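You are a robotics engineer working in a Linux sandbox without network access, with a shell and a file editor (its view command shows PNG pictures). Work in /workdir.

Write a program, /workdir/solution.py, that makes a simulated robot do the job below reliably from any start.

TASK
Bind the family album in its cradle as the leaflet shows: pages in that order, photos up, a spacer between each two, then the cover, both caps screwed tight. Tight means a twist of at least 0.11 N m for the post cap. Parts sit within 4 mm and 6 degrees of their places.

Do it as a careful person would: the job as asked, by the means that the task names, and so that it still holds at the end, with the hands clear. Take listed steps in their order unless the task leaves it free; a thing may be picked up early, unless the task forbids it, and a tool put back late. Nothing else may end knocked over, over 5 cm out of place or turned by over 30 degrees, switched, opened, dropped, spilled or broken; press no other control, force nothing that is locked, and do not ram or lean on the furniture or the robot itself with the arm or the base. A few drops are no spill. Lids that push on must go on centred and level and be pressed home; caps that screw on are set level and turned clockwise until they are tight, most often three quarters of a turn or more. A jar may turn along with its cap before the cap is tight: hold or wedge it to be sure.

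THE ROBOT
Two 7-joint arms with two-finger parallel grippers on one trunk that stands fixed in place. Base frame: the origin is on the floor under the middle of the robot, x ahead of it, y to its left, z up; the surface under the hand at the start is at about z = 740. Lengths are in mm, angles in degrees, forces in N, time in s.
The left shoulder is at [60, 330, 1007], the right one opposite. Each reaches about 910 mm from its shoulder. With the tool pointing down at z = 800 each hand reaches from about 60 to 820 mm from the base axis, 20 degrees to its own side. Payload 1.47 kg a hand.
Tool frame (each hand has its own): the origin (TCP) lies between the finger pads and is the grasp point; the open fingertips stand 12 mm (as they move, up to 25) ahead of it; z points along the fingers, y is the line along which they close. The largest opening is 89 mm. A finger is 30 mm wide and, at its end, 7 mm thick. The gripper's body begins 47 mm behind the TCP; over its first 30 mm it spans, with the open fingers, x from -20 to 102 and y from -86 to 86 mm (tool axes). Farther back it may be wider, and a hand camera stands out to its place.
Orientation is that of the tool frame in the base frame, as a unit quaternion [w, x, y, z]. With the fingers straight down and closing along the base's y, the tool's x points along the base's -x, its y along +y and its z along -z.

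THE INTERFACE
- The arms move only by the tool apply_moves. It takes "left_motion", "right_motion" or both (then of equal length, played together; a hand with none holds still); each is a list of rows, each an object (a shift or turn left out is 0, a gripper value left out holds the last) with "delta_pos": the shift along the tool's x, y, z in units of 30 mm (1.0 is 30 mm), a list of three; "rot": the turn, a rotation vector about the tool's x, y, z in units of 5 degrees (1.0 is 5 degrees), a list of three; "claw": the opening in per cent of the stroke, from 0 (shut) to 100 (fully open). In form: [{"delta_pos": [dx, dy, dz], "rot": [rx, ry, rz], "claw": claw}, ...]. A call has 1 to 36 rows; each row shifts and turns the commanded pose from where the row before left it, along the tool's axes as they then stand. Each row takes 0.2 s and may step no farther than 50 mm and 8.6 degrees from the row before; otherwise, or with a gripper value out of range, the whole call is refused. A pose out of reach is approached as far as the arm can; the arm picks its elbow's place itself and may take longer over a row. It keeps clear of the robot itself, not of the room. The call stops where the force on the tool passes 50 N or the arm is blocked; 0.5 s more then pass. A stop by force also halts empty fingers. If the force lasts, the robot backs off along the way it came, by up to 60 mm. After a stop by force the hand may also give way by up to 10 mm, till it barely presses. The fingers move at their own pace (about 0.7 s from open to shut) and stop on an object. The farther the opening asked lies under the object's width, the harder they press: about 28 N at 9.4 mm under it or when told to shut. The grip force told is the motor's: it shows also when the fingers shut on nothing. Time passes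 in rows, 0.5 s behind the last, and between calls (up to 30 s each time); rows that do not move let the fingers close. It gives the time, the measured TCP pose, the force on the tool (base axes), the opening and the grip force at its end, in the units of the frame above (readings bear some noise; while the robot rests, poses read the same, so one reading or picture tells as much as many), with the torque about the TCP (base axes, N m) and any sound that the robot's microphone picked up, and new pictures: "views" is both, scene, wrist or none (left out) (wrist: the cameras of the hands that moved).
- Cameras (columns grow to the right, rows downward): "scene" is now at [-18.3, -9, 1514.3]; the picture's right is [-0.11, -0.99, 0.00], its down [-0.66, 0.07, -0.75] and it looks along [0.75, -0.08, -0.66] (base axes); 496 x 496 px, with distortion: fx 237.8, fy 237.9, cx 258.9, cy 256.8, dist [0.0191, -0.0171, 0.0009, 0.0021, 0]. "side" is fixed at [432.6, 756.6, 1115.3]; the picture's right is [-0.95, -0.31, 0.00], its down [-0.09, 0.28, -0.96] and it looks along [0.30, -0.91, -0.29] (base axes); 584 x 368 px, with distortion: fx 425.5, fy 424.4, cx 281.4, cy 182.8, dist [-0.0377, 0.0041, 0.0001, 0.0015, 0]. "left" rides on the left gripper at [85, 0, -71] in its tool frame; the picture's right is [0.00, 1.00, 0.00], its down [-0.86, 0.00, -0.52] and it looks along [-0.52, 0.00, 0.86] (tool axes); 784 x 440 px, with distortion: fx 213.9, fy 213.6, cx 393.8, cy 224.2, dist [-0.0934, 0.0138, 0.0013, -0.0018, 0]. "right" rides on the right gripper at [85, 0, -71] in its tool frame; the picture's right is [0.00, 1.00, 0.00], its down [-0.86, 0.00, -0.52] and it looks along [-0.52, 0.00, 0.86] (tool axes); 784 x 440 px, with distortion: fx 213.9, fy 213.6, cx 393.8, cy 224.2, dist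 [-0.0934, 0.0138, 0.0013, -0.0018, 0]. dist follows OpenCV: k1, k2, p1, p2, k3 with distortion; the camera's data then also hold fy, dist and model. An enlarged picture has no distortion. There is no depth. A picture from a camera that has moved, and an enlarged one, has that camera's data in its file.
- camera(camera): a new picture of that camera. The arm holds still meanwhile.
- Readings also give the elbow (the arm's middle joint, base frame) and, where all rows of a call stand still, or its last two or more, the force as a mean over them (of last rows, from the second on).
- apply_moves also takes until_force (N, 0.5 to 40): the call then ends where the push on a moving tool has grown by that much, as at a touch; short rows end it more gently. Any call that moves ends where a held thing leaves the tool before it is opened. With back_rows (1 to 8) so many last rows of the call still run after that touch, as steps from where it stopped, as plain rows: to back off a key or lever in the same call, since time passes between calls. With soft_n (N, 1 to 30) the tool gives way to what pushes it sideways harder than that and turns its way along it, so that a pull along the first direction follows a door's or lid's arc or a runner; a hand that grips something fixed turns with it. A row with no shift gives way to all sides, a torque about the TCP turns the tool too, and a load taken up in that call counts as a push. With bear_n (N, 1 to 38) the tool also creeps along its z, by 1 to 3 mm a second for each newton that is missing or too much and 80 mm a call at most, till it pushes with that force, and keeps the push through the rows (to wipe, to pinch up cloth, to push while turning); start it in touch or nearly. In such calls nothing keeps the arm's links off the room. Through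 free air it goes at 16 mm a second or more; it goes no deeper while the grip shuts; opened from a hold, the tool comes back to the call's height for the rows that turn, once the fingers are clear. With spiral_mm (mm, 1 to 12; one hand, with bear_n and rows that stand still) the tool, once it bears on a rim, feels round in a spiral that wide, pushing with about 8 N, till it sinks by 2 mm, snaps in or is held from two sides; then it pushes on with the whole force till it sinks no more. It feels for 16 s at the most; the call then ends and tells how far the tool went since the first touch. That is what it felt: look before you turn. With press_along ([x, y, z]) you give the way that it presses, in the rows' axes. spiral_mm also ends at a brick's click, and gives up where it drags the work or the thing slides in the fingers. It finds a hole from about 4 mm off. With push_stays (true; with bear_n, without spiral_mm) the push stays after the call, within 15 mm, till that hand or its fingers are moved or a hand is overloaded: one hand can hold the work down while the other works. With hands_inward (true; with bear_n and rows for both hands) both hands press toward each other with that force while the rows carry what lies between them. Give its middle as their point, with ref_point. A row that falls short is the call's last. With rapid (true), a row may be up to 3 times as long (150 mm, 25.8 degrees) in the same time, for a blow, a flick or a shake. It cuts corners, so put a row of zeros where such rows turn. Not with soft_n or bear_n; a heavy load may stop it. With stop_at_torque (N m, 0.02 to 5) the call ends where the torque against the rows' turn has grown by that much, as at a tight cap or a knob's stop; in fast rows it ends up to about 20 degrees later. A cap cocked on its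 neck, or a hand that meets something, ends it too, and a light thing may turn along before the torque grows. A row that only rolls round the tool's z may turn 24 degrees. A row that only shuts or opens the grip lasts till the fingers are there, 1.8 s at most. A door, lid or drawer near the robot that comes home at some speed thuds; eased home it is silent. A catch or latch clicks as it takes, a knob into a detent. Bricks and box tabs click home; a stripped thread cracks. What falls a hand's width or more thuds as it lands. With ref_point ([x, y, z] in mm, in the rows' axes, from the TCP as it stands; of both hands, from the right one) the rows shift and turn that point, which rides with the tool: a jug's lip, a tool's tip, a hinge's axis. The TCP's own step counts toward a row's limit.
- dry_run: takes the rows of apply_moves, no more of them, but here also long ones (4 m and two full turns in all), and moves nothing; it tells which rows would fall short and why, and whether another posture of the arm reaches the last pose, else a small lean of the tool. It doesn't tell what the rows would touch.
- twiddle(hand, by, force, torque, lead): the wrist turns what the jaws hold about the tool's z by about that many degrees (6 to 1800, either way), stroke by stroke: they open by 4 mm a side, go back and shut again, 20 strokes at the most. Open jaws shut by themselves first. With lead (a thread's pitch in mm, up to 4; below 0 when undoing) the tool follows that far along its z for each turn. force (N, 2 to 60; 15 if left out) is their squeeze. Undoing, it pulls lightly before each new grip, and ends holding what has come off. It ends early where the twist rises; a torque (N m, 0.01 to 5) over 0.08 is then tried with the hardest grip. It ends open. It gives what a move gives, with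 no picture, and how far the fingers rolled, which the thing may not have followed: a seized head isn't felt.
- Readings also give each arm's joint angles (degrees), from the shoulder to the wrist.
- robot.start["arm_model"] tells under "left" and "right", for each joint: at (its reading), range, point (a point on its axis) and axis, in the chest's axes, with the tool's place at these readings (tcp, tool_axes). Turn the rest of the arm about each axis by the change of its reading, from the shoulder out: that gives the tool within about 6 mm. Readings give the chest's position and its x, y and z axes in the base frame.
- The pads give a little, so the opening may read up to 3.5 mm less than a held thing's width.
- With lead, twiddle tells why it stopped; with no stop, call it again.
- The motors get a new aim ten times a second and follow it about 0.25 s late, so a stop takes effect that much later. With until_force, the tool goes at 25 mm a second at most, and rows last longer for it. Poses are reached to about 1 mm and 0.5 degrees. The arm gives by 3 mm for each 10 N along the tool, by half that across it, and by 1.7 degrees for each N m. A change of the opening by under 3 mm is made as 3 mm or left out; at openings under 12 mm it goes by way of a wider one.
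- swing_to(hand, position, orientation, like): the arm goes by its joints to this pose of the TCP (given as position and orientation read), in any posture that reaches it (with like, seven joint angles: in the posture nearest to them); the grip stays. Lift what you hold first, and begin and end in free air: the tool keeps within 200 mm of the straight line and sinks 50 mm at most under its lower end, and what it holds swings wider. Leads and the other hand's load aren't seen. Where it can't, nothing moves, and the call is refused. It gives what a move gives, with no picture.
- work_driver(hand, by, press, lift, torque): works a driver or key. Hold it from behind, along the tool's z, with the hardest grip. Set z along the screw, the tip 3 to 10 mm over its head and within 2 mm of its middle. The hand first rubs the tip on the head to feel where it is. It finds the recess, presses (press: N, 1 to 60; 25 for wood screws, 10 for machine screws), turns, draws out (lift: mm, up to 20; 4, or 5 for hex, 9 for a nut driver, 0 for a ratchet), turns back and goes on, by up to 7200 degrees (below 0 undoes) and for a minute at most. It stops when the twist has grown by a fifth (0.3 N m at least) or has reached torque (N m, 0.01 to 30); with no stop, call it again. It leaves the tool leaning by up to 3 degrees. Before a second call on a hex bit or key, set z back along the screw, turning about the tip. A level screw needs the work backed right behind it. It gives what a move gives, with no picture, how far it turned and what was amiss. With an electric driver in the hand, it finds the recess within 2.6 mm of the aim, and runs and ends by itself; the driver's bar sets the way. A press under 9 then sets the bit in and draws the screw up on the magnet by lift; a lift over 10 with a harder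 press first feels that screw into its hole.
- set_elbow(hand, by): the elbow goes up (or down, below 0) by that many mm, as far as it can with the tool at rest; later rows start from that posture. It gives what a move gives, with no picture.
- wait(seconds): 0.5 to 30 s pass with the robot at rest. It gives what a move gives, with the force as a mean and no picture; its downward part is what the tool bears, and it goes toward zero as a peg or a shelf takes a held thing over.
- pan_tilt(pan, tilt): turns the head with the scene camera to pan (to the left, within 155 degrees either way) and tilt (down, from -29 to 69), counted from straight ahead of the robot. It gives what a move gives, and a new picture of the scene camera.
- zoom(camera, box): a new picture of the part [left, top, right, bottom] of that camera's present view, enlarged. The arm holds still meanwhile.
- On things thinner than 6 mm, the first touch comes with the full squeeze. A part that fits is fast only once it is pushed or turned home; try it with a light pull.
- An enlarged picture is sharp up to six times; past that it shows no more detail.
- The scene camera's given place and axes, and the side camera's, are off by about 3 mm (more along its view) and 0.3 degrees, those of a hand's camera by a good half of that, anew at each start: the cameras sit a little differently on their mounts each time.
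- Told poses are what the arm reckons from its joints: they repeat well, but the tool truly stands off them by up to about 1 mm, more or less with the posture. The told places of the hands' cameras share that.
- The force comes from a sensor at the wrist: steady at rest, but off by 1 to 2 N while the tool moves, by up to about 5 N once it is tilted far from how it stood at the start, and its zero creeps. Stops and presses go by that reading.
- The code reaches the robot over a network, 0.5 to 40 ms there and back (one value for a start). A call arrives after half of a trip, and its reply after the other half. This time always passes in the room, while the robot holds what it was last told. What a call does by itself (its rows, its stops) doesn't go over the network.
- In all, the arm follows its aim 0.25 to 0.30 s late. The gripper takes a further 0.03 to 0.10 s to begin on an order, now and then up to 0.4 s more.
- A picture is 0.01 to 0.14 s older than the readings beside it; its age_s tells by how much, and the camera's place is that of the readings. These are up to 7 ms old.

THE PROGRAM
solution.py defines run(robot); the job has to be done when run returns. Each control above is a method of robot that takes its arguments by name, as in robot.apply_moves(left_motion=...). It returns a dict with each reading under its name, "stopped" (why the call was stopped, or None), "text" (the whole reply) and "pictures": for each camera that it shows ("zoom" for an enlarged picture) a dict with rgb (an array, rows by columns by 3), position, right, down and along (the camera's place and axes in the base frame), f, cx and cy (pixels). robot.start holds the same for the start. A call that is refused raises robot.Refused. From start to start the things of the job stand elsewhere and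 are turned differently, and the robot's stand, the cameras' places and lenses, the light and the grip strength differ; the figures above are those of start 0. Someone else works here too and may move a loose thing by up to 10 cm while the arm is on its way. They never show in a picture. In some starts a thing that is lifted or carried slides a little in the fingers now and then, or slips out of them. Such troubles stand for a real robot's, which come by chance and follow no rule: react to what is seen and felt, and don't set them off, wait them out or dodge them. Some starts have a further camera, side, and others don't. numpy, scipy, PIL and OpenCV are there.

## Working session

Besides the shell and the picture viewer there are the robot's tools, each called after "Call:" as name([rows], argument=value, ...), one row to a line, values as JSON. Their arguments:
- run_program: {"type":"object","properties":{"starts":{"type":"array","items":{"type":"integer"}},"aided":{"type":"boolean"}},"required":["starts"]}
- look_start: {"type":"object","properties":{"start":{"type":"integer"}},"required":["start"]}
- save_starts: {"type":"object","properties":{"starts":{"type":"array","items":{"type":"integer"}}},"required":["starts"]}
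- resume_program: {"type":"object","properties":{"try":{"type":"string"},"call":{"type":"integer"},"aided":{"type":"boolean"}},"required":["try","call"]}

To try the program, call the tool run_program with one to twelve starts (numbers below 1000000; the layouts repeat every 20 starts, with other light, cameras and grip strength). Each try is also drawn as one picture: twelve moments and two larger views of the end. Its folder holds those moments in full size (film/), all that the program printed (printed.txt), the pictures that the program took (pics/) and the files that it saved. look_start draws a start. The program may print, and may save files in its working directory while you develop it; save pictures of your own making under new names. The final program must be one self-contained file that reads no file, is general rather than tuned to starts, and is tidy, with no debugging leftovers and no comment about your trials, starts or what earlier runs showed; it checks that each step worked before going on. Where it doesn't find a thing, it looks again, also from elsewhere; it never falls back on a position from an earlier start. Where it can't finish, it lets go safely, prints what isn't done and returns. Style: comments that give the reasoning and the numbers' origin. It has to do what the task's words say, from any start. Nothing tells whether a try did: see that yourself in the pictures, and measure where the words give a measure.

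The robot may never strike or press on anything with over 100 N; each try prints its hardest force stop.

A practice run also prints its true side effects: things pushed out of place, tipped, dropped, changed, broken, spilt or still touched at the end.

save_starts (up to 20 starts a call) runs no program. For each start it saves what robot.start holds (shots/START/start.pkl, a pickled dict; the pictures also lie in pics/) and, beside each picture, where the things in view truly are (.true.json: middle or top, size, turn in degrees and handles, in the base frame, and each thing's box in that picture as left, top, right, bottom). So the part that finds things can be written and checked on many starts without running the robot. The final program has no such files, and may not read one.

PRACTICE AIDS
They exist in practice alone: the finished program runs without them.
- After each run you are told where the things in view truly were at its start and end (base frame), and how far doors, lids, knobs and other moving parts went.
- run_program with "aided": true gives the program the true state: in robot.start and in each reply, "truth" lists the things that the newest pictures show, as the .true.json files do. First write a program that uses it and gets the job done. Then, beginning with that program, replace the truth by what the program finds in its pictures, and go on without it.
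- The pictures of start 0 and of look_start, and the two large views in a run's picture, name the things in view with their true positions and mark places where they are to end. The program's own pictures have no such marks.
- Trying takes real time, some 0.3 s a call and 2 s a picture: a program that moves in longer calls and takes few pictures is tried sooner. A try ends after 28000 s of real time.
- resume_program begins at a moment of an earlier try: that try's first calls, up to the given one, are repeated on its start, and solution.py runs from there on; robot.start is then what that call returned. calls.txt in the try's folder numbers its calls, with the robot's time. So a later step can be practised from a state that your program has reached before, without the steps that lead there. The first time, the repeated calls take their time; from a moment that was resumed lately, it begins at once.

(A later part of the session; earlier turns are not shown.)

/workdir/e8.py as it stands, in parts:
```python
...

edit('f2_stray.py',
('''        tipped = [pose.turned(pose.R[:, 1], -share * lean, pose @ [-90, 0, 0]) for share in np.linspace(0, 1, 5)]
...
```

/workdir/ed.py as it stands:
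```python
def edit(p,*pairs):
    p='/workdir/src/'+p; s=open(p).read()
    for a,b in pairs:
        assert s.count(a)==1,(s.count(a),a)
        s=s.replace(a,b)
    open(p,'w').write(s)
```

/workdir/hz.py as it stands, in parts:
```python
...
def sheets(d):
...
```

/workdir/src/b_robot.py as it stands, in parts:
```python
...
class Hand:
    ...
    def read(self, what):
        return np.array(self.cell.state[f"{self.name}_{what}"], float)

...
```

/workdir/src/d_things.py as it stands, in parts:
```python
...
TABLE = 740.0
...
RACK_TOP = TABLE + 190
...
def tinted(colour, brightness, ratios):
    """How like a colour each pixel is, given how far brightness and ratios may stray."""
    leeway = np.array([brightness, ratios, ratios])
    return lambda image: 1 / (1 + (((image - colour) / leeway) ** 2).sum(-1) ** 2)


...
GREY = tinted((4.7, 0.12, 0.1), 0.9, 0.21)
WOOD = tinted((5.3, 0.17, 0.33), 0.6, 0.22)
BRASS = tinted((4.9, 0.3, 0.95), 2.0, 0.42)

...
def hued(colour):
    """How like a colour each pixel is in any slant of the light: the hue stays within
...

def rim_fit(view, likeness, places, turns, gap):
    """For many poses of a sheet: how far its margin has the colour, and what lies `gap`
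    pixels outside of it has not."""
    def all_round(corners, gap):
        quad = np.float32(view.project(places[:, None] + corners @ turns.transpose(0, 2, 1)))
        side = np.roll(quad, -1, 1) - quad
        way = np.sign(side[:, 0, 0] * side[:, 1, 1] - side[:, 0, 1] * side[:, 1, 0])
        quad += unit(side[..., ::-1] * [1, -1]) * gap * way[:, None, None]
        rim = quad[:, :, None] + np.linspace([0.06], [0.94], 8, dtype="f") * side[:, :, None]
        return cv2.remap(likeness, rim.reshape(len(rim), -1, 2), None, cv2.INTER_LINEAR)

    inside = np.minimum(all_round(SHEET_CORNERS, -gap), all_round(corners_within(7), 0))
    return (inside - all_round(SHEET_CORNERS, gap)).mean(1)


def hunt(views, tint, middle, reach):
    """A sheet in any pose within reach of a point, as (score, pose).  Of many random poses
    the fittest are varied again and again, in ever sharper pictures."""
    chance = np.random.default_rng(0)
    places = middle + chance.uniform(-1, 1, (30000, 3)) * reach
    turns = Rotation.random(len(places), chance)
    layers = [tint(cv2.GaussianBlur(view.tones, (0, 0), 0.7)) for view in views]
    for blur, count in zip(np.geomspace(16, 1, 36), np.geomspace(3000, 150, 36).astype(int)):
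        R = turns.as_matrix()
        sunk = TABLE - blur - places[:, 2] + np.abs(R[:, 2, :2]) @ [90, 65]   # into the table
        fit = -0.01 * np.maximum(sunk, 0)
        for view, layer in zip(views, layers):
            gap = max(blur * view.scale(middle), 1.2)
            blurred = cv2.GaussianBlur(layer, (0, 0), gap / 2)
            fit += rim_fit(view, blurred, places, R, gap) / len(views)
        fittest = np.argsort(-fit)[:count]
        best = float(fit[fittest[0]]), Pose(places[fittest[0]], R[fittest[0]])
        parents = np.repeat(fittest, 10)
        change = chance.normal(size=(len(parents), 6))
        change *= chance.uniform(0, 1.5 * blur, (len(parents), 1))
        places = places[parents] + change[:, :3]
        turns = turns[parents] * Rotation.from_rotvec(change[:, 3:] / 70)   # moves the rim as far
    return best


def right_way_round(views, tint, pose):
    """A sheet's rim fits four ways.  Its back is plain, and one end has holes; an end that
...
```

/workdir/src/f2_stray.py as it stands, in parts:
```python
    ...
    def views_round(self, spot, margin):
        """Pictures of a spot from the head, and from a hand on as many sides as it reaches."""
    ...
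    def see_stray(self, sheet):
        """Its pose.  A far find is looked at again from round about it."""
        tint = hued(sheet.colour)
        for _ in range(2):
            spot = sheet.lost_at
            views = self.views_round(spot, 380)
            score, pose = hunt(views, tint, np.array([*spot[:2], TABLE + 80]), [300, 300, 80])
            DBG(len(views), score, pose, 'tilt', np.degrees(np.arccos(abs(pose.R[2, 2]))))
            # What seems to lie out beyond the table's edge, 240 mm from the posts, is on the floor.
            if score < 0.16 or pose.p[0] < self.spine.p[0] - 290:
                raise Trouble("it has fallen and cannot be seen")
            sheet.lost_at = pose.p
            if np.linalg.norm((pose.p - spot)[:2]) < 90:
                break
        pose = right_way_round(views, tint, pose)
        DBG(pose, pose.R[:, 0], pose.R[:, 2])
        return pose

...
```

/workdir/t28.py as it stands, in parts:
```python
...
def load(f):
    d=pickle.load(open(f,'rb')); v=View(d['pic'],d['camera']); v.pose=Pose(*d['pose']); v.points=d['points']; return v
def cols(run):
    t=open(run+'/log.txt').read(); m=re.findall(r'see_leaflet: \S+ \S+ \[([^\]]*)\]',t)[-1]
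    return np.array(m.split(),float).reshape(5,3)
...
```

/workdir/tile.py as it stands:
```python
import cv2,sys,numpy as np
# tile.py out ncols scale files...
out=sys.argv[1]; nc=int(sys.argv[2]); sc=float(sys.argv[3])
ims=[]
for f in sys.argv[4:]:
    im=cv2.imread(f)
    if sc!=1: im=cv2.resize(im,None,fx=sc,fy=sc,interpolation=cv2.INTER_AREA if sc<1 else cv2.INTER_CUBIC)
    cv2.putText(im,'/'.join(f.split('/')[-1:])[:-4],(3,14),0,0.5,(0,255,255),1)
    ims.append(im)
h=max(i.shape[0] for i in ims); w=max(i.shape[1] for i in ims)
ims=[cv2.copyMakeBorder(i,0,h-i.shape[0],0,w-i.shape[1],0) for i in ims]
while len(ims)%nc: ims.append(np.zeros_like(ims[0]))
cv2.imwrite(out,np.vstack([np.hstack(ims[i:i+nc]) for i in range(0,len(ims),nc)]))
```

```bash
cd /workdir; ls runs/101_start531 | grep -v pkl | sed -n 55,125p | tr '\n' ' '; ls runs/101_start531/film; cat runs/101_start531/printed.txt | tail; sed -n 450,490p runs/101_start531/log.txt | cut -c1-200
```

```text
055_take_spacer.jpg 056_see_posts.jpg 057_see_held_spacer.jpg 058_see_held_spacer.jpg 059_see_held_spacer.jpg 060_check_stack.jpg 061_reach_into_rack.jpg 062_views_round.jpg 063_views_round.jpg 064_views_round.jpg 065_views_round.jpg 066_views_round.jpg 067_views_round.jpg 068_views_round.jpg 069_views_round.jpg 070_views_round.jpg 071_views_round.jpg 072_views_round.jpg 073_views_round.jpg 074_views_round.jpg 075_views_round.jpg 076_views_round.jpg 077_views_round.jpg 078_views_round.jpg 079_views_round.jpg 080_views_round.jpg 081_views_round.jpg 082_views_round.jpg 083_views_round.jpg 084_views_round.jpg 085_views_round.jpg 086_views_round.jpg 087_views_round.jpg 088_views_round.jpg 089_views_round.jpg 090_view_album.jpg 091_pass_sheet.jpg 092_see_posts.jpg 093_see_holes.jpg 094_see_holes.jpg 095_view_album.jpg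 096_see_posts.jpg 097_see_holes.jpg 098_see_holes.jpg 099_view_album.jpg 100_see_posts.jpg 101_see_holes.jpg 102_see_holes.jpg 103_view_album.jpg 104_see_posts.jpg 105_see_holes.jpg 106_see_holes.jpg 107_view_album.jpg 108_see_posts.jpg 109_see_holes.jpg 110_see_holes.jpg 111_see_holes.jpg 112_view_album.jpg 113_see_posts.jpg 114_see_holes.jpg 115_see_holes.jpg 116_see_holes.jpg 117_view_album.jpg 118_see_posts.jpg 119_see_holes.jpg 120_see_holes.jpg 121_see_holes.jpg 122_see_holes.jpg 123_see_holes.jpg calls.txt film 00_0s.png
01_36s.png
02_72s.png
03_119s.png
04_170s.png
05_263s.png
06_364s.png
07_496s.png
08_568s.png
09_684s.png
10_805s.png
11_949s.png
plan {3: 1.7912988068671178}
spacer 3: it does not stay over the posts
page 4: the right hand did not get to [ 490.  -59. 1131.]: DROPPED 3 at 1.79
page 4: the left hand did not get to [525. 100. 826.]: stopped in row 2 (left hand): the force on the tool pas
page 4: the left hand did not get to [526. 100. 826.]: stopped in row 2 (left hand): the force on the tool pas
page 4: the left hand did not get to [526. 100. 826.]: stopped in row 2 (left hand): the force on the tool pas
page 4: the left hand did not get to [527. 100. 827.]: stopped in row 2 (left hand): the force on the tool pas
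page 4: the left hand did not get to [526. 100. 826.]: stopped in row 2 (left hand): the force on the tool pas
page 4: the left hand did not get to [526. 100. 826.]: stopped in row 2 (left hand): the force on the tool pas
page 4: the left hand did not get to [526.  99. 826.]: stopped in row 2 (left hand): the force on the tool pas
408 t640 r _dropcall:1970<rise:307 p[330.2, -479.9, 1100.0] q[-30, -32, 0, 125, 0, 88, -29] F[-0.4, -0.4, -0.4] T[0.05, -0.07, -0.01] w0.0 g22   
409 t645 r _dropcall:1970<view_album:1068 p[534.3, 108.1, 923.0] q[8, 24, 36, 111, -34, 21, 24] F[-0.1, -0.9, -1.7] T[0.24, -0.06, 0.0] w88.8 g0   
   #90 locate: see_album 0.44 0.77 p[563.84 128.82 803.  ] r[ -0.  -0. -90.] moved p[-18.37   3.07   0.  ] r[ 0.   0.  -0.7]
411 t647 r _dropcall:1970<rise:307 p[534.3, 109.0, 1059.3] q[2, 15, 46, 100, -18, 40, 12] F[0.1, -0.8, -1.5] T[0.2, -0.05, -0.01] w88.8 g0   
412 t649 r _dropcall:1970<swing_once:221 p[330.0, -480.4, 1099.7] q[-30, -32, 0, 125, 0, 88, -29] F[-0.4, -0.5, -0.1] T[0.1, -0.07, -0.02] w88.8 g0 like[-29, -32, 0, 125, 0, 88, -29]  
413 t652 r _dropcall:1970<swing_once:221 p[347.8, 42.8, 1033.9] q[71, -15, -4, 132, -50, 54, 2] F[0.3, -1.5, -1.9] T[0.21, -0.13, 0.12] w88.8 g0 like[80, 17, -3, 142, -81, 41, 58]  
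414 t655 r _dropcall:1970<scoop:1538 p[248.4, 42.4, 762.2] q[72, 16, 6, 142, -80, 43, 56] F[-0.1, -1.3, -1.9] T[0.19, -0.17, 0.11] w41.6 g0   
415 t656 r _dropcall:1970<arrive:272 p[247.9, 41.9, 755.0] q[75, 17, 3, 142, -82, 42, 58] F[-0.2, -1.5, -1.9] T[0.22, -0.18, 0.11] w41.6 g0   
416 t657 r _dropcall:1970<scoop:1539 p[273.6, 42.8, 754.8] q[72, 18, 1, 140, -85, 40, 57] F[0.0, -1.5, -1.9] T[0.21, -0.15, 0.13] w41.6 g0   
417 t661 r _dropcall:1970<scoop:1541 p[315.5, 45.3, 875.2] q[68, 0, 1, 142, -69, 41, 31] F[0.1, -1.2, -2.2] T[0.18, -0.15, 0.09] w41.6 g0   
418 t662 r _dropcall:1970<draw_sheet:1202 p[315.3, 45.3, 876.0] q[68, -1, 1, 142, -69, 42, 30] F[-0.2, -1.4, -2.2] T[0.21, -0.18, 0.12] w7.1 g0   
419 t663 r _dropcall:1970<draw_sheet:1203 p[315.4, 45.3, 876.3] q[68, -1, 1, 142, -69, 42, 31] F[0.3, -0.9, -1.5] T[0.13, -0.38, 0.09] w2.1 g24   
420 t665 r _dropcall:1970<carry:286 p[314.8, 45.6, 946.3] q[68, -10, 2, 140, -58, 47, 17] F[-0.1, -1.3, -2.3] T[0.17, -0.16, 0.09] w2.1 g25   
421 t669 r _dropcall:1970<carry:286 p[393.9, 45.0, 1147.8] q[56, 7, -9, 79, 1, 94, 30] F[-0.7, -0.9, -1.2] T[0.13, -0.1, -0.01] w2.1 g24   
422 t670 r _dropcall:1970<raise_elbow:279 p[393.9, 45.0, 1147.6] q[56, 7, -9, 79, 1, 94, 30] F[-0.5, -0.7, -1.2] T[0.09, -0.07, -0.01] w2.1 g24   
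423 t673 r _dropcall:1970<carry:286 p[489.6, -58.9, 1131.6] q[50, 8, -20, 81, 3, 92, 28] F[-0.8, -0.9, -0.7] T[0.13, -0.12, -0.01] w2.1 g24   
424 t674 r _dropcall:1970<carry:286 p[494.3, -40.4, 1127.9] q[50, 11, -19, 78, 4, 92, 31] F[-0.3, -0.7, -1.1] T[0.12, -0.04, 0.0] w2.1 g24   
425 t675 r _dropcall:1970<raise_elbow:279 p[494.1, -40.5, 1128.0] q[50, 11, -19, 78, 4, 92, 31] F[-0.5, -0.5, -1.2] T[0.08, -0.09, 0.0] w2.1 g24   
426 t678 l _dropcall:1970<swing_once:221 p[391.2, 118.6, 1059.8] q[62, -26, 3, 169, -116, 85, -33] F[-0.5, -0.9, 0.5] T[-0.04, 0.1, 0.14] w88.8 g0 like[64, -27, 2, 169, -116, 85, -34]  
   #91 locate: pass_sheet 0.61 0.92 p[ 525.9   -39.6  1030.07] r[-68.4 -70.  -69.8] moved p[-6.06  6.41  0.32] r[ 0.  -0.  -0.7]
428 t680 l _dropcall:1970<swing_once:221 p[397.7, -41.4, 1052.4] q[78, 5, -2, 139, -108, 92, -34] F[-0.5, -0.7, 0.4] T[-0.03, 0.09, 0.11] w88.8 g0 like[89, 6, -13, 139, -108, 92, -34]  
429 t682 l _dropcall:1970<pass_sheet:1235 p[397.7, -41.4, 1052.4] q[78, 5, -2, 139, -108, 92, -34] F[-0.5, -0.9, 0.6] T[-0.04, 0.11, 0.13] w29.6 g0   
430 t684 l _dropcall:1970<pass_sheet:1236 p[470.7, -40.7, 1069.5] q[71, 7, -7, 134, -117, 84, -35] F[-0.7, -1.1, 0.6] T[-0.04, 0.11, 0.16] w29.6 g0   
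431 t685 l _dropcall:1970<pass_sheet:1237 p[470.9, -41.2, 1069.7] q[71, 7, -7, 134, -117, 84, -35] F[-0.4, -0.3, 0.7] T[-0.04, 0.13, 0.07] w2.1 g24   
432 t686 r _dropcall:1970<pass_sheet:1242 p[493.9, -40.4, 1127.9] q[50, 11, -19, 78, 4, 92, 31] F[-0.6, -0.6, -1.1] T[0.09, -0.09, 0.0] w30.0 g0   
433 t688 r _dropcall:1970<pass_sheet:1243 p[453.9, -210.5, 1136.7] q[43, -13, -22, 101, -4, 90, 21] F[-0.7, -0.2, -1.0] T[0.03, -0.09, 0.0] w30.0 g0   
434 t691 l _dropcall:1970<lay_sheet:1299 p[509.9, 52.4, 1009.8] q[59, -5, -15, 149, -143, 63, -103] F[-0.7, -1.2, 0.2] T[-0.01, 0.07, 0.2] w2.1 g24   
435 t692 l _dropcall:1970<lay_sheet:1300 p[509.5, 51.8, 859.1] q[62, 26, -14, 145, -141, 80, -82] F[-0.6, -1.0, 0.7] T[0.0, 0.13, 0.17] w2.1 g24   
436 t695 r _dropcall:1970<lay_sheet:1302 p[537.9, 176.3, 922.6] q[53, 28, -7, 99, 7, 21, -5] F[-0.1, -0.9, -1.4] T[0.24, -0.06, 0.0] w88.8 g0   
   #92 find_posts: 0.32 0.66 p[579.8 219.9 815. ] r[ 0.   0.  -0.6]
438 t697 l _dropcall:1970<thread:1283 p[524.5, 103.7, 849.9] q[59, 26, -19, 149, -150, 83, -77] F[-0.9, -0.8, 0.5] T[-0.01, 0.1, 0.15] w2.1 g24   
   #93 locate: see_holes 0.59 0.96 p[578.12 223.64 831.7 ] r[-9.   0.  -0.3] moved p[-1.44  3.1  -0.21] r[-0.   0.   0.1]
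   #93 see_holes: 1.00 p[-1.42  3.13  0.05] r[-0.  0.  0.]
440 t698 l _dropcall:1970<line_up:1270 p[525.8, 99.4, 844.2] q[59, 28, -18, 148, -150, 82, -77] F[-4.6, 1.0, 13.6] T[0.18, 0.88, 0.15] w2.1 g24   
   #94 locate: see_holes 0.56 0.96 p[579.35 219.41 825.33] r[-9.1  0.7 -0.3] moved p[-0.12  0.15 -0.08] r[0.  0.  0.1]
   #94 see_holes: 1.00 p[-0.11  0.15  0.15] r[0.  0.  0.1]
   #94 line_up: 0.65
442 t700 l _dropcall:1970<thread:1287 p[527.3, 99.3, 843.1] q[58, 26, -19, 148, -150, 80, -77] F[-10.7, 5.3, 42.5] T[0.59, 2.38, 0.08] w2.1 g24   
443 t700 l _dropcall:1970<arrive:272 p[528.2, 98.6, 843.3] q[58, 26, -19, 148, -151, 80, -76] F[0.4, -1.2, 1.5] T[0.01, 0.15, 0.15] w2.1 g24  stopped in row 2 (left hand): the force on the tool passed
   #94 attempt: TROUBLE page 4 the left hand did not get to [525. 100. 826.]: stopped in row 2 (left hand): the force on the tool passed its limit at 67 N (the readings are from after the stop); the c
444 t701 r _dropcall:1970<unload:932 p[537.6, 176.3, 922.3] q[53, 28, -7, 100, 7, 21, -5] F[0.3, -0.7, -1.7] T[0.23, -0.03, 0.01] w88.8 g0   
```

```bash
cd /workdir; python tile.py v/a.jpg 3 0.6 runs/101_start531/066_views_round.jpg runs/101_start531/090_view_album.jpg runs/101_start531/117_view_album.jpg runs/101_start525/061_views_round.jpg runs/101_start525/066_views_round.jpg runs/101_start525/068_views_round.jpg; ls v | head
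```

```text
a.jpg
a.png
b.png
caps.png
casts.png
m.png
tum.png
```

View /workdir/v/a.jpg

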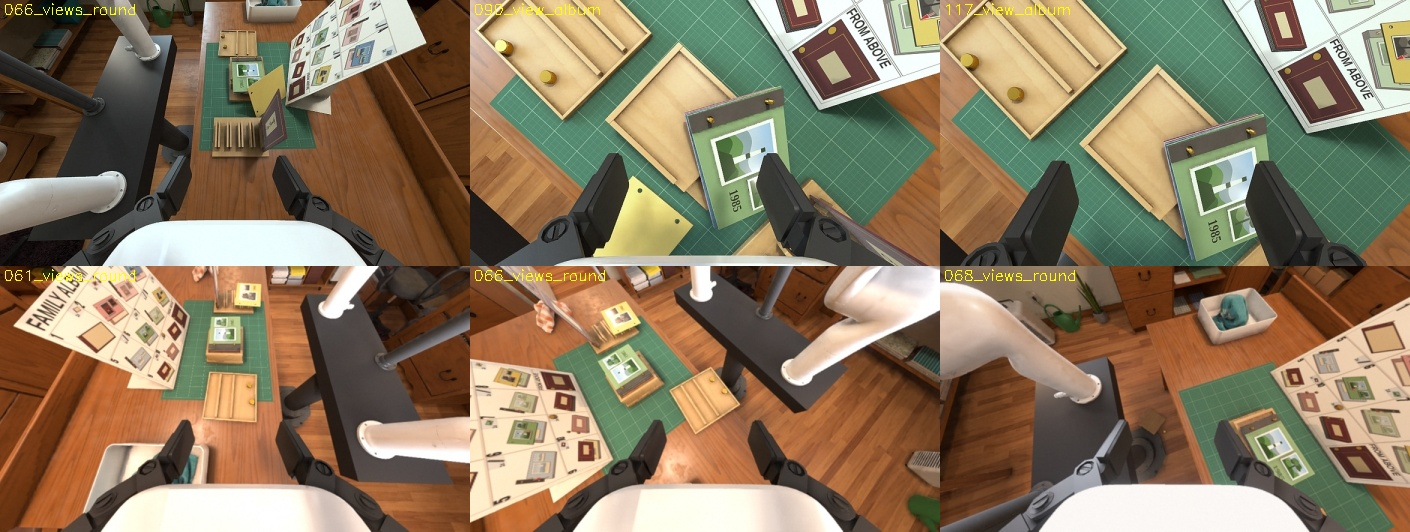

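```bash
cd /workdir; cat t28.py; echo ------; cat t29.py; echo -----; cat src/dev.py; echo ----; for d in runs/*_start*; do n=$(grep -c "see_stray: [0-9]" $d/log.txt 2>/dev/null); if [ "${n:-0}" -gt 0 ]; then echo -n "$d:$n "; fi; done; nproc
```

```text
import pickle,glob,re,sys,numpy as np
exec(''.join(open('src/'+f).read() for f in 'a_geom.py b_robot.py c_see.py d_things.py e_holds.py'.split()))
def DBG(*a): pass
np.set_printoptions(precision=2,suppress=True,linewidth=170)
def load(f):
    d=pickle.load(open(f,'rb')); v=View(d['pic'],d['camera']); v.pose=Pose(*d['pose']); v.points=d['points']; return v
def cols(run):
    t=open(run+'/log.txt').read(); m=re.findall(r'see_leaflet: \S+ \S+ \[([^\]]*)\]',t)[-1]
    return np.array(m.split(),float).reshape(5,3)
if __name__=='__main__':
  for s,n,p,in ((464,35,[449,-107,745]),(478,31,None),(462,30,None)):
    run='runs/094_start%d'%s; c=cols(run)[1]; print(s,'leaflet',c)
    v=load(sorted(glob.glob(run+'/*reach_into_rack.pkl'))[1])
    P=v.points; pose=Pose(P.mean(0),axes(unit(P[1]-P[0]),unit(np.cross(P[1]-P[0],P[3]-P[0]))))
    sc,g=scan(v,sheet_end(60,5),pose,20,1.5,spread(4,1),Sheet('',c,2).tint)[0]; g,_=refine(v,sheet_end(130,12),g,(1.5,4,6,3,4,0),3)
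    print(' rack',sheet_colour(v,g))
    m=re.search(r'#%d see_stray: (\d+) \S+ p\[([^\]]*)\] r\[([^\]]*)\]'%n,open(run+'/log.txt').read())
    k=int(m[1]); pose=Pose(np.array(m[2].split(),float),Rotation.from_rotvec(np.array(m[3].split(),float),degrees=True).as_matrix())
    for i in range(n-k+1,n+1):
        v=load(run+'/%03d_views_round.pkl'%i)
        pts=pose@[[x,y,0] for x in (-84,84) for y in range(-56,57,8)]
        a=colour_at(v,pts); print('  ',v.camera,a,hued(c)(a))
------
exec(open('t28.py').read().split("if __name__")[0])
import multiprocessing as mp, time
def hued2(colour, a=0.04, b=0.06):
    plane = np.array([[0, 0], [0.71, 0.41], [0, 0.82]])
    chroma = colour @ plane; n=np.linalg.norm(chroma)
    plane = plane @ np.column_stack([chroma, chroma[::-1] * [1, -1]]) / (chroma @ chroma)
    def likeness(image):
        along, across = np.moveaxis(image @ plane, -1, 0)
        offs = (across / (0.15 * np.abs(along) + a / n), (along - 0.95) / (0.6+b/n), (image[..., 0] - colour[0]) / 0.7)
        return np.float32(1 / (1 + sum(off ** 2 for off in offs) ** 2))
    return likeness
def hued3(colour):
    grey=np.array([0,0.03,0.07]); f=hued2(colour-grey,0.025,0.0)
    return lambda im:f(im-grey)
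cases=[]
for run in sorted(glob.glob('runs/09[34]_*')):
    t=open(run+'/log.txt').read(); k=re.search(r'plan \{(\d)',open(run+'/printed.txt').read())
    ms=re.findall(r'#(\d+) see_stray: (\d+) (\S+) p\[([^\]]*)\] r\[([^\]]*)\] tilt',t)
    if not k: continue
    for m in ms[:2]: cases.append((run,int(k[1]),m))
def one(c):
    run,k,m=c; n,cnt=int(m[0]),int(m[1]); col=cols(run)[k]
    views=[load(run+'/%03d_views_round.pkl'%i) for i in range(n-cnt+1,n+1)]
    mid=np.array([*views[0].points[0][:2],TABLE+80]); old=np.array(m[3].split(),float)
    out='%s #%d c%s old %s %s'%(run[5:],n,col,m[2],old.round())
    for f in (hued2,hued3):
        sc,p=hunt(views,f(col),mid,[300,300,80]); out+=' | %.2f d%.0f'%(sc,np.linalg.norm(p.p-old))
    return out
if __name__=='__main__':
    cv2.setNumThreads(1)
    with mp.Pool(2) as P:
        for o in P.imap(one,cases): print(o,flush=True)
-----

# ---- development hooks
import pickle as _pk, sys as _sys
np.set_printoptions(precision=2,suppress=True,linewidth=170)
_N=[0]; _look=Cell.look; _call=Cell.call
def _look2(self,camera,points,margin):
    v=_look(self,camera,points,margin); _N[0]+=1
    tag='%03d_%s'%(_N[0],globals().get('TAG') or _sys._getframe(1).f_code.co_name); globals()['TAG']=None
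    cv2.imwrite(tag+'.jpg',v.rgb[:,:,::-1],[1,95])
    _pk.dump(dict(pic=self.state['pictures']['zoom'],points=np.array(points),pose=(v.pose.p,v.pose.R),camera=camera,state={k:x for k,x in self.state.items() if k not in('pictures','arm_model','text')}),open(tag+'.pkl','wb'))
    v.tag=tag
    return v
Cell.look=_look2
_LOG=open('log.txt','w'); _C=[0]
def _call2(self,control,**a):
    _C[0]+=1
    r=_call(self,control,**a)
    h=a.get('hand') or ('left' if 'left_motion' in a else 'right' if 'right_motion' in a else None)
    if h:
        s=self.state; f=_sys._getframe(1); names=[]
        while f and len(names)<3:
            if f.f_code.co_name not in('move','grip'): names.append('%s:%d'%(f.f_code.co_name,f.f_lineno))
            f=f.f_back
        _LOG.write('%d t%.0f %s %s p%s q%s F%s T%s w%.1f g%.0f %s %s %s\n'%(_C[0],s['time'],h[0],names[0]+'<'+names[1],s[h+'_position'],[round(x) for x in s[h+'_joint angles']],s[h+'_ft_force'],s[h+'_ft_torque'],s[h+'_width'],s[h+'_grasp_force'],('like%s'%[round(x) for x in a['like']]) if 'like' in a else '',r['stopped'] or '',{k:v for k,v in r.items() if 'sound' in k or 'hear' in k} or '')); _LOG.flush()
    return r
Cell.call=_call2
def tag(t): globals()['TAG']=t
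def DBG(*a):
    f=_sys._getframe(1)
    _LOG.write('   #%d %s: %s\n'%(_N[0],f.f_code.co_name,' '.join('%.2f'%x if isinstance(x,(float,np.floating)) else ('p%s r%s'%(x.p,Rotation.from_matrix(x.R).as_rotvec(degrees=True).round(1)) if isinstance(x,Pose) else str(x)) for x in a))); _LOG.flush()
----
runs/059_start328:9 runs/063_start328:5 runs/064_start321:1 runs/065_start323:1 runs/066_start325:1 runs/067_start332:9 runs/068_start322:9 runs/070_start332:1 runs/071_start322:111 runs/072_start322:11 runs/073_start324:17 runs/074_start332:6 runs/076_start322:12 runs/077_start324:3 runs/078_start332:13 runs/079_start322:12 runs/081_start322:14 runs/083_start322:3 runs/084_start322:3 runs/085_start322:2 runs/086_start322:2 runs/087_start322:11 runs/088_start322:1 runs/089_start324:3 runs/090_start328:5 runs/093_start442:16 runs/093_start443:11 runs/093_start444:7 runs/093_start446:7 runs/093_start447:10 runs/093_start448:2 runs/093_start449:2 runs/093_start450:4 runs/093_start451:11 runs/094_start462:7 runs/094_start463:10 runs/094_start464:7 runs/094_start467:3 runs/094_start469:15 runs/094_start470:12 runs/094_start471:10 runs/094_start472:7 runs/094_start474:7 runs/094_start478:7 runs/095_start462:1 runs/095_start463:4 runs/095_start464:4 runs/095_start471:4 runs/096_start445:7 runs/099_start2003:8 runs/101_start521:14 runs/101_start522:8 runs/101_start523:1 runs/101_start525:28 runs/101_start529:11 runs/101_start530:8 runs/101_start531:7 runs/101_start532:4 runs/101_start534:12 runs/101_start535:7 runs/101_start536:2 2
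```

```bash
cd /workdir; cat > t30.py <<'EOF'
exec(open('t28.py').read().split("if __name__")[0])
import multiprocessing as mp, time
WOODC=np.array([5.3,0.17,0.33])
def rivalled(colour, rivals, p=2):
    own=hued(colour); others=[hued(r) for r in rivals]
    def likeness(image):
        o=own(image); best=np.max([o]+[f(image) for f in others],axis=0)
        return o*(o/(best+1e-6))**p
    return likeness
cases=[]
for run in sorted(glob.glob('runs/09[34]_*')+glob.glob('runs/101_*')+['runs/096_start445','runs/099_start2003']):
    try: t=open(run+'/log.txt').read()
    except: continue
    k=re.search(r'plan \{(\d)',open(run+'/printed.txt').read())
    ms=re.findall(r'#(\d+) see_stray: (\d+) (\S+) p\[([^\]]*)\] r\[([^\]]*)\] tilt',t)
    if not k or not ms: continue
    cases.append((run,int(k[1]),ms[0]))
def one(c):
    run,k,m=c; n,cnt=int(m[0]),int(m[1]); C=cols(run); col=C[k]
    views=[load(run+'/%03d_views_round.pkl'%i) for i in range(n-cnt+1,n+1)]
    mid=np.array([*views[0].points[0][:2],TABLE+80]); old=np.array(m[3].split(),float)
    out='%s #%d k%d c%s mid %s old %s %s'%(run[5:],n,k,col,mid[:2].round(),m[2],old.round())
    riv=[WOODC]+[C[j] for j in range(max(k-1,0),5) if j!=k]
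    t=time.time()
    for f,reach in ((hued(col),[300,450,80]),(rivalled(col,riv),[300,450,80])):
        sc,p=hunt(views,f,mid,reach); out+=' | %.2f %s'%(sc,p.p.round() if np.linalg.norm(p.p-old)>15 else '=')
    return out
if __name__=='__main__':
    cv2.setNumThreads(1)
    with mp.Pool(2) as P:
        for o in P.imap(one,cases): print(o,flush=True)
EOF
time python t30.py
```

```text
093_start442 #55 k3 c[5.16 0.17 0.6 ] mid [ 443. -211.] old 0.56 [ 366. -203.  775.] | 0.57 = | 0.58 =
093_start443 #56 k3 c[5.   0.12 0.53] mid [ 451. -210.] old 0.53 [ 500. -387.  740.] | 0.52 = | 0.52 =
093_start444 #54 k3 c[5.12 0.2  0.61] mid [537. -89.] old 0.10 [646. 284. 765.] | 0.17 = | 0.07 [ 617. -195.  767.]
093_start446 #18 k0 c[5.17 0.36 0.05] mid [527. -98.] old 0.11 [719. -26. 782.] | 0.15 = | 0.12 =
093_start447 #55 k3 c[4.93 0.17 0.63] mid [534. -84.] old 0.27 [635. -77. 781.] | 0.29 = | 0.31 =
093_start448 #32 k1 c[ 5.12 -0.12 -0.13] mid [ 561. -262.] old 0.24 [ 601. -377.  829.] | 0.26 = | 0.27 =
093_start449 #31 k1 c[ 4.98 -0.15 -0.15] mid [ 532. -285.] old 0.27 [ 554. -299.  840.] | 0.33 = | 0.33 =
093_start450 #30 k1 c[ 5.   -0.09 -0.06] mid [ 448. -221.] old 0.27 [ 451. -233.  861.] | 0.29 = | 0.30 =
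093_start451 #64 k4 c[4.29 0.51 0.13] mid [ 601. -225.] old 0.38 [ 671. -348.  747.] | 0.40 = | 0.43 =
094_start462 #30 k1 c[ 5.06 -0.06 -0.01] mid [ 443. -210.] old 0.17 [ 416. -229.  834.] | 0.40 = | 0.40 =
094_start463 #18 k0 c[5.06 0.4  0.08] mid [ 457. -191.] old 0.68 [ 369. -347.  747.] | 0.67 = | 0.69 =
094_start464 #35 k1 c[ 5.17 -0.08 -0.02] mid [ 538. -142.] old 0.07 [ 447. -105.  754.] | 0.39 = | 0.39 =
094_start467 #31 k1 c[ 5.1  -0.14 -0.13] mid [ 574. -136.] old 0.62 [542. -67. 749.] | 0.65 = | 0.67 =
094_start469 #18 k0 c[5.2  0.45 0.15] mid [ 452. -182.] old 0.40 [548. -92. 783.] | 0.45 = | 0.49 =
094_start470 #31 k1 c[ 4.88 -0.11 -0.12] mid [ 457. -183.] old 0.55 [452.   7. 770.] | 0.59 = | 0.60 =
094_start471 #22 k0 c[5.27 0.36 0.04] mid [ 449. -220.] old 0.70 [ 407. -370.  748.] | 0.69 = | 0.72 =
094_start472 #18 k0 c[ 5.27  0.3  -0.02] mid [ 462. -172.] old 0.07 [823. 108. 779.] | 0.13 [808. -29. 826.] | 0.15 [809. -29. 827.]
094_start474 #31 k1 c[ 5.21 -0.07 -0.1 ] mid [ 500. -162.] old 0.08 [ 575. -180.  839.] | 0.14 [ 512. -268.  860.] | 0.15 [ 509. -269.  859.]
094_start478 #31 k1 c[ 5.13 -0.06 -0.06] mid [ 484. -235.] old 0.09 [ 569. -262.  835.] | 0.11 = | 0.11 =
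101_start521 #62 k4 c[4.21 0.5  0.08] mid [ 471. -135.] old 0.23 [820. -38. 778.] | 0.23 = | 0.25 =
101_start522 #17 k0 c[5.05 0.42 0.14] mid [478. -96.] old 0.16 [723. -53. 749.] | 0.16 = | 0.15 [832. -44. 887.]
101_start523 #19 k0 c[5.05 0.33 0.06] mid [ 492. -189.] old 0.37 [ 509. -220.  840.] | 0.37 = | 0.38 =
101_start525 #56 k3 c[5.07 0.24 0.62] mid [ 496. -182.] old 0.26 [564. 136. 762.] | 0.26 = | 0.24 [ 500. -392.  788.]
101_start529 #31 k1 c[ 5.13 -0.05 -0.05] mid [ 466. -135.] old 0.66 [395. -64. 771.] | 0.66 = | 0.67 =
101_start530 #63 k4 c[4.17 0.51 0.05] mid [ 471. -136.] old 0.61 [487. -54. 785.] | 0.61 = | 0.62 =
101_start531 #66 k3 c[5.22 0.21 0.63] mid [486. -77.] old 0.45 [637.  20. 793.] | 0.45 = | 0.48 =
101_start532 #31 k1 c[ 5.   -0.11 -0.12] mid [485. -77.] old 0.67 [422.  -3. 750.] | 0.67 = | 0.68 =
101_start534 #31 k1 c[ 4.95 -0.02 -0.06] mid [ 636. -206.] old 0.30 [714. -64. 771.] | 0.31 = | 0.32 =
101_start535 #30 k1 c[ 5.13 -0.1  -0.09] mid [ 479. -105.] old 0.49 [ 392. -230.  805.] | 0.49 = | 0.50 =
101_start536 #19 k0 c[5.27 0.33 0.02] mid [ 487. -360.] old 0.42 [ 508. -341.  839.] | 0.43 = | 0.44 =
real	3m3.687s
user	5m48.794s
sys	0m3.508s
```

```bash
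cd /workdir; for d in runs/095_* runs/096_start445 runs/099_* runs/101_start5{23,29,30,32,35,36,22}; do echo -n "$d: "; grep -E "see_stray: [0-9]" $d/log.txt | awk '{printf "%s ", $4}'; echo; done; grep -E "see_stray: [0-9]|TROUBLE" runs/094_start474/log.txt runs/094_start478/log.txt | cut -c1-150 | head -30; python tile.py v/a.jpg 3 0.6 runs/094_start474/02[789]_views_round.jpg runs/094_start478/02[789]_views_round.jpg runs/101_start525/05[234]_views_round.jpg
```

```text
runs/095_start462: 0.43 
runs/095_start463: 0.66 0.60 0.61 0.59 
runs/095_start464: 0.42 0.50 0.70 0.72 
runs/095_start471: 0.66 0.60 0.58 0.61 
runs/096_start445: 0.12 0.11 0.10 0.11 0.10 0.12 0.12 
runs/099_start2003: 0.11 0.10 0.10 0.10 0.12 0.11 0.10 0.10 
runs/101_start523: 0.37 
runs/101_start529: 0.66 0.65 0.64 0.65 0.58 0.62 0.62 0.62 0.62 0.62 0.64 
runs/101_start530: 0.61 0.57 0.63 0.65 0.65 0.66 0.65 0.62 
runs/101_start532: 0.67 0.72 0.75 0.73 
runs/101_start535: 0.49 0.36 0.56 0.60 0.62 0.62 0.65 
runs/101_start536: 0.42 0.43 
runs/101_start522: 0.16 0.15 0.15 0.14 0.16 0.14 0.14 0.13 
runs/094_start474/log.txt:   #25 attempt: TROUBLE page 2 the right hand did not get to [ 495.  -59. 1132.]: DROPPED 1 at 1.19
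runs/094_start474/log.txt:   #31 see_stray: 6 0.08 p[ 575.14 -180.49  838.77] r[-83.1 -30.4 -11.1] tilt 88.32
runs/094_start474/log.txt:   #31 attempt: TROUBLE page 2 it has fallen and cannot be seen
runs/094_start474/log.txt:   #37 see_stray: 6 0.08 p[ 510.45 -271.53  803.75] r[-66.1  61.7 -69.2] tilt 83.45
runs/094_start474/log.txt:   #37 attempt: TROUBLE page 2 it has fallen and cannot be seen
runs/094_start474/log.txt:   #43 see_stray: 6 0.09 p[ 576.63 -212.16  838.91] r[-82.5 -14.9 -25.9] tilt 82.91
runs/094_start474/log.txt:   #43 attempt: TROUBLE page 2 it has fallen and cannot be seen
runs/094_start474/log.txt:   #49 see_stray: 6 0.09 p[ 574.03 -189.37  843.86] r[-35.2 113.5 115. ] tilt 89.09
runs/094_start474/log.txt:   #49 attempt: TROUBLE page 2 it has fallen and cannot be seen
runs/094_start474/log.txt:   #55 see_stray: 6 0.08 p[ 576.82 -209.4   838.63] r[  33.7  118.6 -109.4] tilt 84.31
runs/094_start474/log.txt:   #55 attempt: TROUBLE page 2 it has fallen and cannot be seen
runs/094_start474/log.txt:   #61 see_stray: 6 0.10 p[ 515.83 -269.23  858.76] r[ 66.2 -62.5 -63.1] tilt 85.17
runs/094_start474/log.txt:   #61 attempt: TROUBLE page 2 it has fallen and cannot be seen
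runs/094_start474/log.txt:   #67 see_stray: 6 0.09 p[ 577.38 -212.76  837.49] r[  34.6  121.3 -108.8] tilt 82.47
runs/094_start474/log.txt:   #67 attempt: TROUBLE page 2 it has fallen and cannot be seen
runs/094_start478/log.txt:   #25 attempt: TROUBLE page 2 the right hand did not get to [ 490.  -59. 1131.]: DROPPED 1 at 1.00
runs/094_start478/log.txt:   #31 see_stray: 6 0.09 p[ 568.55 -261.74  835.14] r[   7.1 -113.7   -5.9] tilt 66.21
runs/094_start478/log.txt:   #31 attempt: TROUBLE page 2 it has fallen and cannot be seen
runs/094_start478/log.txt:   #37 see_stray: 6 0.09 p[ 567.24 -261.71  833.03] r[ -98.3    8.1 -145.2] tilt 68.32
runs/094_start478/log.txt:   #37 attempt: TROUBLE page 2 it has fallen and cannot be seen
runs/094_start478/log.txt:   #43 see_stray: 6 0.09 p[ 575.4  -270.96  832.05] r[-153.5   -1.5   93.3] tilt 62.59
runs/094_start478/log.txt:   #43 attempt: TROUBLE page 2 it has fallen and cannot be seen
runs/094_start478/log.txt:   #48 see_stray: 5 0.10 p[ 576.71 -266.29  831.61] r[ 6.5 65.6 10.1] tilt 65.84
runs/094_start478/log.txt:   #48 attempt: TROUBLE page 2 it has fallen and cannot be seen
runs/094_start478/log.txt:   #54 see_stray: 6 0.09 p[ 569.32 -261.66  834.72] r[ 5.1 65.8  5.7] tilt 65.96
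runs/094_start478/log.txt:   #54 attempt: TROUBLE page 2 it has fallen and cannot be seen
runs/094_start478/log.txt:   #60 see_stray: 6 0.09 p[ 566.82 -261.29  833.62] r[ -98.2    9.  -144.9] tilt 68.42
runs/094_start478/log.txt:   #60 attempt: TROUBLE page 2 it has fallen and cannot be seen
runs/094_start478/log.txt:   #66 see_stray: 6 0.09 p[ 577.72 -273.1   830.49] r[154.8  -0.6 -91. ] tilt 60.92
runs/094_start478/log.txt:   #66 attempt: TROUBLE page 2 it has fallen and cannot be seen
```

View /workdir/v/a.jpg

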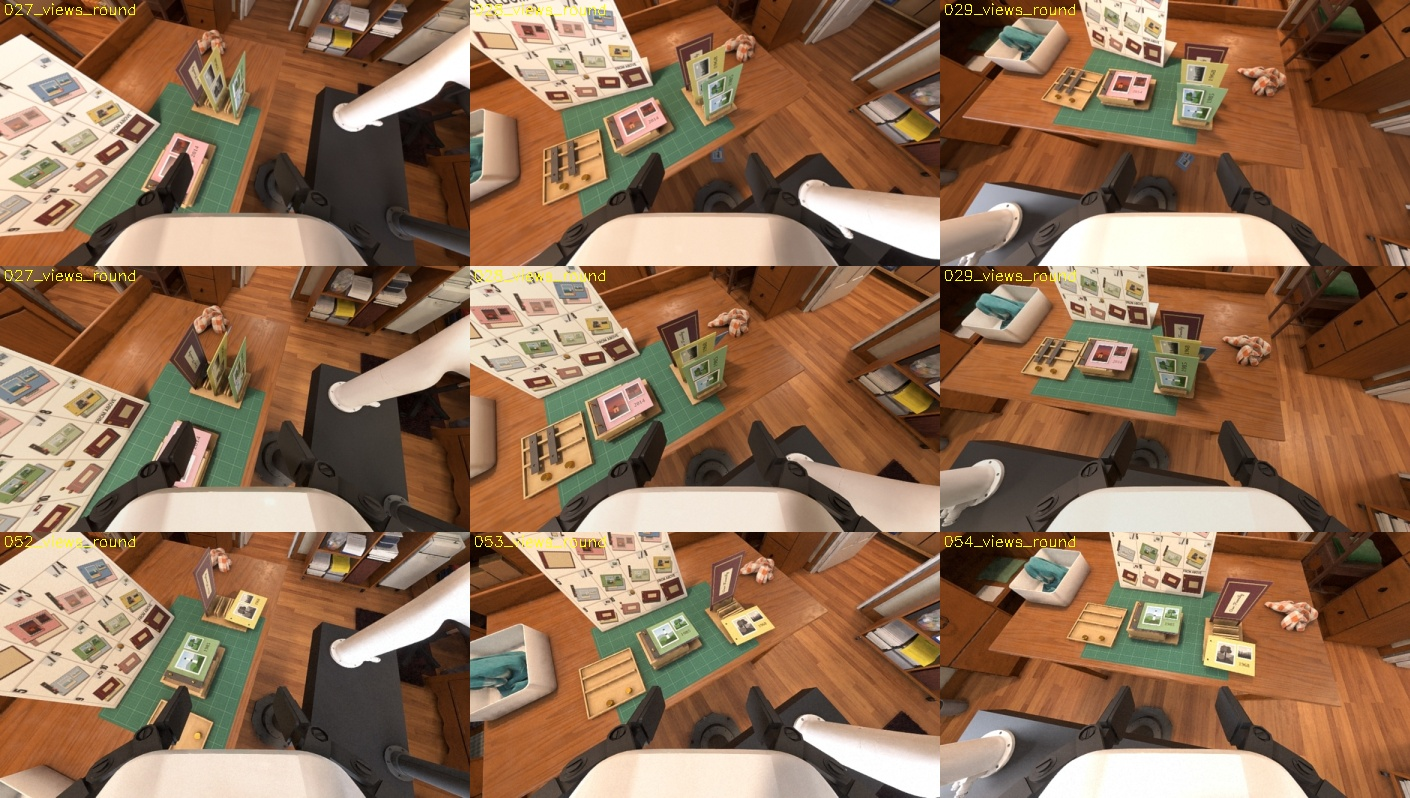

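```bash
cd /workdir; cp -r src bak/src_101; cat > /tmp/e.py <<'EOF'
from ed import edit
edit('d_things.py',
('''WOOD = tinted((5.3, 0.17, 0.33), 0.6, 0.22)
''','''WOOD_COLOUR = np.array([5.3, 0.17, 0.33])
WOOD = tinted(WOOD_COLOUR, 0.6, 0.22)
'''),
('''def rim_fit(view''','''def rather_than(colour, rivals):
    """The likeness to a colour, cut down wherever a rival colour fits better."""
    tints = [hued(each) for each in (colour, *rivals)]

    def likeness(image):
        own, *others = (tint(image) for tint in tints)
        return own * (own / (np.max([own, *others], axis=0) + 1e-6)) ** 2
    return likeness


def rim_fit(view'''),
('''def hunt(views, tint, middle, reach):
    """A sheet in any pose within reach of a point, as (score, pose).  Of many random poses
    the fittest are varied again and again, in ever sharper pictures."""
    chance = np.random.default_rng(0)
    places = middle + chance.uniform(-1, 1, (30000, 3)) * reach
''','''def hunt(views, tint, low, high):
    """A sheet in any pose between two corners of a space, as (score, pose).  Of many random
    poses the fittest are varied again and again, in ever sharper pictures."""
    chance = np.random.default_rng(0)
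    places, middle = chance.uniform(low, high, (40000, 3)), (low + high) / 2
'''),
('''        fit = -0.01 * np.maximum(sunk, 0)
''','''        fit = -0.01 * (np.maximum(sunk, 0) + np.maximum(places - high, 0).sum(1))
'''))
edit('f2_stray.py',
('''        tint = hued(sheet.colour)
        for _ in range(2):
            spot = sheet.lost_at
            views = self.views_round(spot, 380)
            score, pose = hunt(views, tint, np.array([*spot[:2], TABLE + 80]), [300, 300, 80])
''','''        others = [other.colour for other in (self.top, *self.sheets[1:]) if other]
        tint = rather_than(sheet.colour, [WOOD_COLOUR, *others])
        # The table's edge is 240 mm before the posts; what seems to lie farther out is on the
        # floor.  The leaflet, which shows the same colours, begins 200 mm behind them.
        low = np.array([self.spine.p[0] - 290, self.rack[1] - 300, TABLE])
        high = np.array([self.spine.p[0] + 150, self.tray.p[1] + 100, RACK_TOP])
        for _ in range(2):
            spot = sheet.lost_at
            views = self.views_round(spot, 380)
            score, pose = hunt(views, tint, low, high)
'''),
('''            # What seems to lie out beyond the table's edge, 240 mm from the posts, is on the floor.
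            if score < 0.16 or pose.p[0] < self.spine.p[0] - 290:
''','''            if score < 0.19 or pose.p[0] < low[0]:
'''),
('''        pose = right_way_round(views, tint, pose)
''','''        pose = right_way_round(views, hued(sheet.colour), pose)
'''))
EOF
python /tmp/e.py
cat > t31.py <<'EOF'
exec(open('t30.py').read().split("def one(c)")[0])
def one(c):
    run,k,m=c; n,cnt=int(m[0]),int(m[1]); C=cols(run); col=C[k]
    t=open(run+'/log.txt').read()
    views=[load(run+'/%03d_views_round.pkl'%i) for i in range(n-cnt+1,n+1)]
    old=np.array(m[3].split(),float)
    tray=np.array(re.findall(r'see_tray: \S+ p\[([^\]]*)\]',t)[0].split(),float)
    sp=np.array(re.findall(r'calibrate: \[([^\]]*)\]',t)[-1].split(),float)[:3]
    rack=np.array(re.findall(r'reach_into_rack: \S+ \S+ \[([^\]]*)\]',t)[0].split(),float)
    out='%s #%d k%d spx %.0f old %s %s'%(run[5:],n,k,sp[0],m[2],old.round())
    riv=[WOOD_COLOUR]+[C[j] for j in range(max(k-1,0),5) if j!=k]
    sc,p=hunt(views,rather_than(col,riv),np.array([sp[0]-290,rack[1]-300,TABLE]),np.array([sp[0]+150,tray[1]+100,RACK_TOP])); out+=' | %.2f %s'%(sc,p.p.round() if np.linalg.norm(p.p-old)>15 else '=')
    return out
if __name__=='__main__':
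    cv2.setNumThreads(1)
    with mp.Pool(2) as P:
        for o in P.imap(one,cases): print(o,flush=True)
EOF
time python t31.py
```

```text
multiprocessing.pool.RemoteTraceback: 
"""
Traceback (most recent call last):
  File "/workdir/t31.py", line 12, in one
    sc,p=hunt(views,rather_than(col,riv),np.array([sp[0]-290,rack[1]-300,TABLE]),np.array([sp[0]+150,tray[1]+100,RACK_TOP])); out+=' | %.2f %s'%(sc,p.p.round() if np.linalg.norm(p.p-old)>15 else '=')
         ~~~~^^^^^^^^^^^^^^^^^^^^^^^^^^^^^^^^^^^^^^^^^^^^^^^^^^^^^^^^^^^^^^^^^^^^^^^^^^^^^^^^^^^^^^^^^^^^^^^^^^^^^^^^^^^^^^^
  File "<string>", line 741, in hunt
  File "<string>", line 723, in rim_fit
  File "<string>", line 721, in all_round
cv2.error: OpenCV(4.12.0) /io/opencv/modules/imgproc/src/imgwarp.cpp:1713: error: (-215:Assertion failed) dst.cols < SHRT_MAX && dst.rows < SHRT_MAX && src.cols < SHRT_MAX && src.rows < SHRT_MAX in function 'remap'

"""

The above exception was the direct cause of the following exception:

Traceback (most recent call last):
  File "/workdir/t31.py", line 17, in <module>
    for o in P.imap(one,cases): print(o,flush=True)
             ~~~~~~^^^^^^^^^^^
cv2.error: OpenCV(4.12.0) /io/opencv/modules/imgproc/src/imgwarp.cpp:1713: error: (-215:Assertion failed) dst.cols < SHRT_MAX && dst.rows < SHRT_MAX && src.cols < SHRT_MAX && src.rows < SHRT_MAX in function 'remap'


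real	0m0.567s
user	0m0.746s
sys	0m0.124s
```

```bash
cd /workdir; sed -i 's/chance.uniform(low, high, (40000, 3))/chance.uniform(low, high, (32000, 3))/' src/d_things.py; time python t31.py
```

```text
093_start442 #55 k3 spx 511 old 0.56 [ 366. -203.  775.] | 0.58 =
093_start443 #56 k3 spx 560 old 0.53 [ 500. -387.  740.] | 0.52 =
093_start444 #54 k3 spx 661 old 0.10 [646. 284. 765.] | 0.07 [ 617. -195.  767.]
093_start446 #18 k0 spx 711 old 0.11 [719. -26. 782.] | 0.11 =
093_start447 #55 k3 spx 662 old 0.27 [635. -77. 781.] | 0.31 =
093_start448 #32 k1 spx 660 old 0.24 [ 601. -377.  829.] | 0.27 =
093_start449 #31 k1 spx 509 old 0.27 [ 554. -299.  840.] | 0.33 =
093_start450 #30 k1 spx 561 old 0.27 [ 451. -233.  861.] | 0.30 =
093_start451 #64 k4 spx 560 old 0.38 [ 671. -348.  747.] | 0.43 =
094_start462 #30 k1 spx 511 old 0.17 [ 416. -229.  834.] | 0.40 =
094_start463 #18 k0 spx 559 old 0.68 [ 369. -347.  747.] | 0.69 =
094_start464 #35 k1 spx 659 old 0.07 [ 447. -105.  754.] | 0.39 =
094_start467 #31 k1 spx 661 old 0.62 [542. -67. 749.] | 0.67 =
094_start469 #18 k0 spx 511 old 0.40 [548. -92. 783.] | 0.49 =
094_start470 #31 k1 spx 561 old 0.55 [452.   7. 770.] | 0.60 =
094_start471 #22 k0 spx 559 old 0.70 [ 407. -370.  748.] | 0.72 =
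094_start472 #18 k0 spx 562 old 0.07 [823. 108. 779.] | 0.08 [398. 430. 779.]
094_start474 #31 k1 spx 609 old 0.08 [ 575. -180.  839.] | 0.15 [ 508. -269.  860.]
094_start478 #31 k1 spx 560 old 0.09 [ 569. -262.  835.] | 0.11 =
101_start521 #62 k4 spx 559 old 0.23 [820. -38. 778.] | 0.15 [ 709. -105.  829.]
101_start522 #17 k0 spx 511 old 0.16 [723. -53. 749.] | 0.13 [ 635. -541.  801.]
101_start523 #19 k0 spx 559 old 0.37 [ 509. -220.  840.] | 0.38 =
101_start525 #56 k3 spx 610 old 0.26 [564. 136. 762.] | 0.24 [ 501. -392.  788.]
101_start529 #31 k1 spx 509 old 0.66 [395. -64. 771.] | 0.67 =
101_start530 #63 k4 spx 561 old 0.61 [487. -54. 785.] | 0.62 =
101_start531 #66 k3 spx 561 old 0.45 [637.  20. 793.] | 0.48 =
101_start532 #31 k1 spx 560 old 0.67 [422.  -3. 750.] | 0.68 =
101_start534 #31 k1 spx 609 old 0.30 [714. -64. 771.] | 0.32 =
101_start535 #30 k1 spx 559 old 0.49 [ 392. -230.  805.] | 0.50 =
101_start536 #19 k0 spx 559 old 0.42 [ 508. -341.  839.] | 0.44 =
real	1m41.871s
user	3m9.797s
sys	0m3.458s
```

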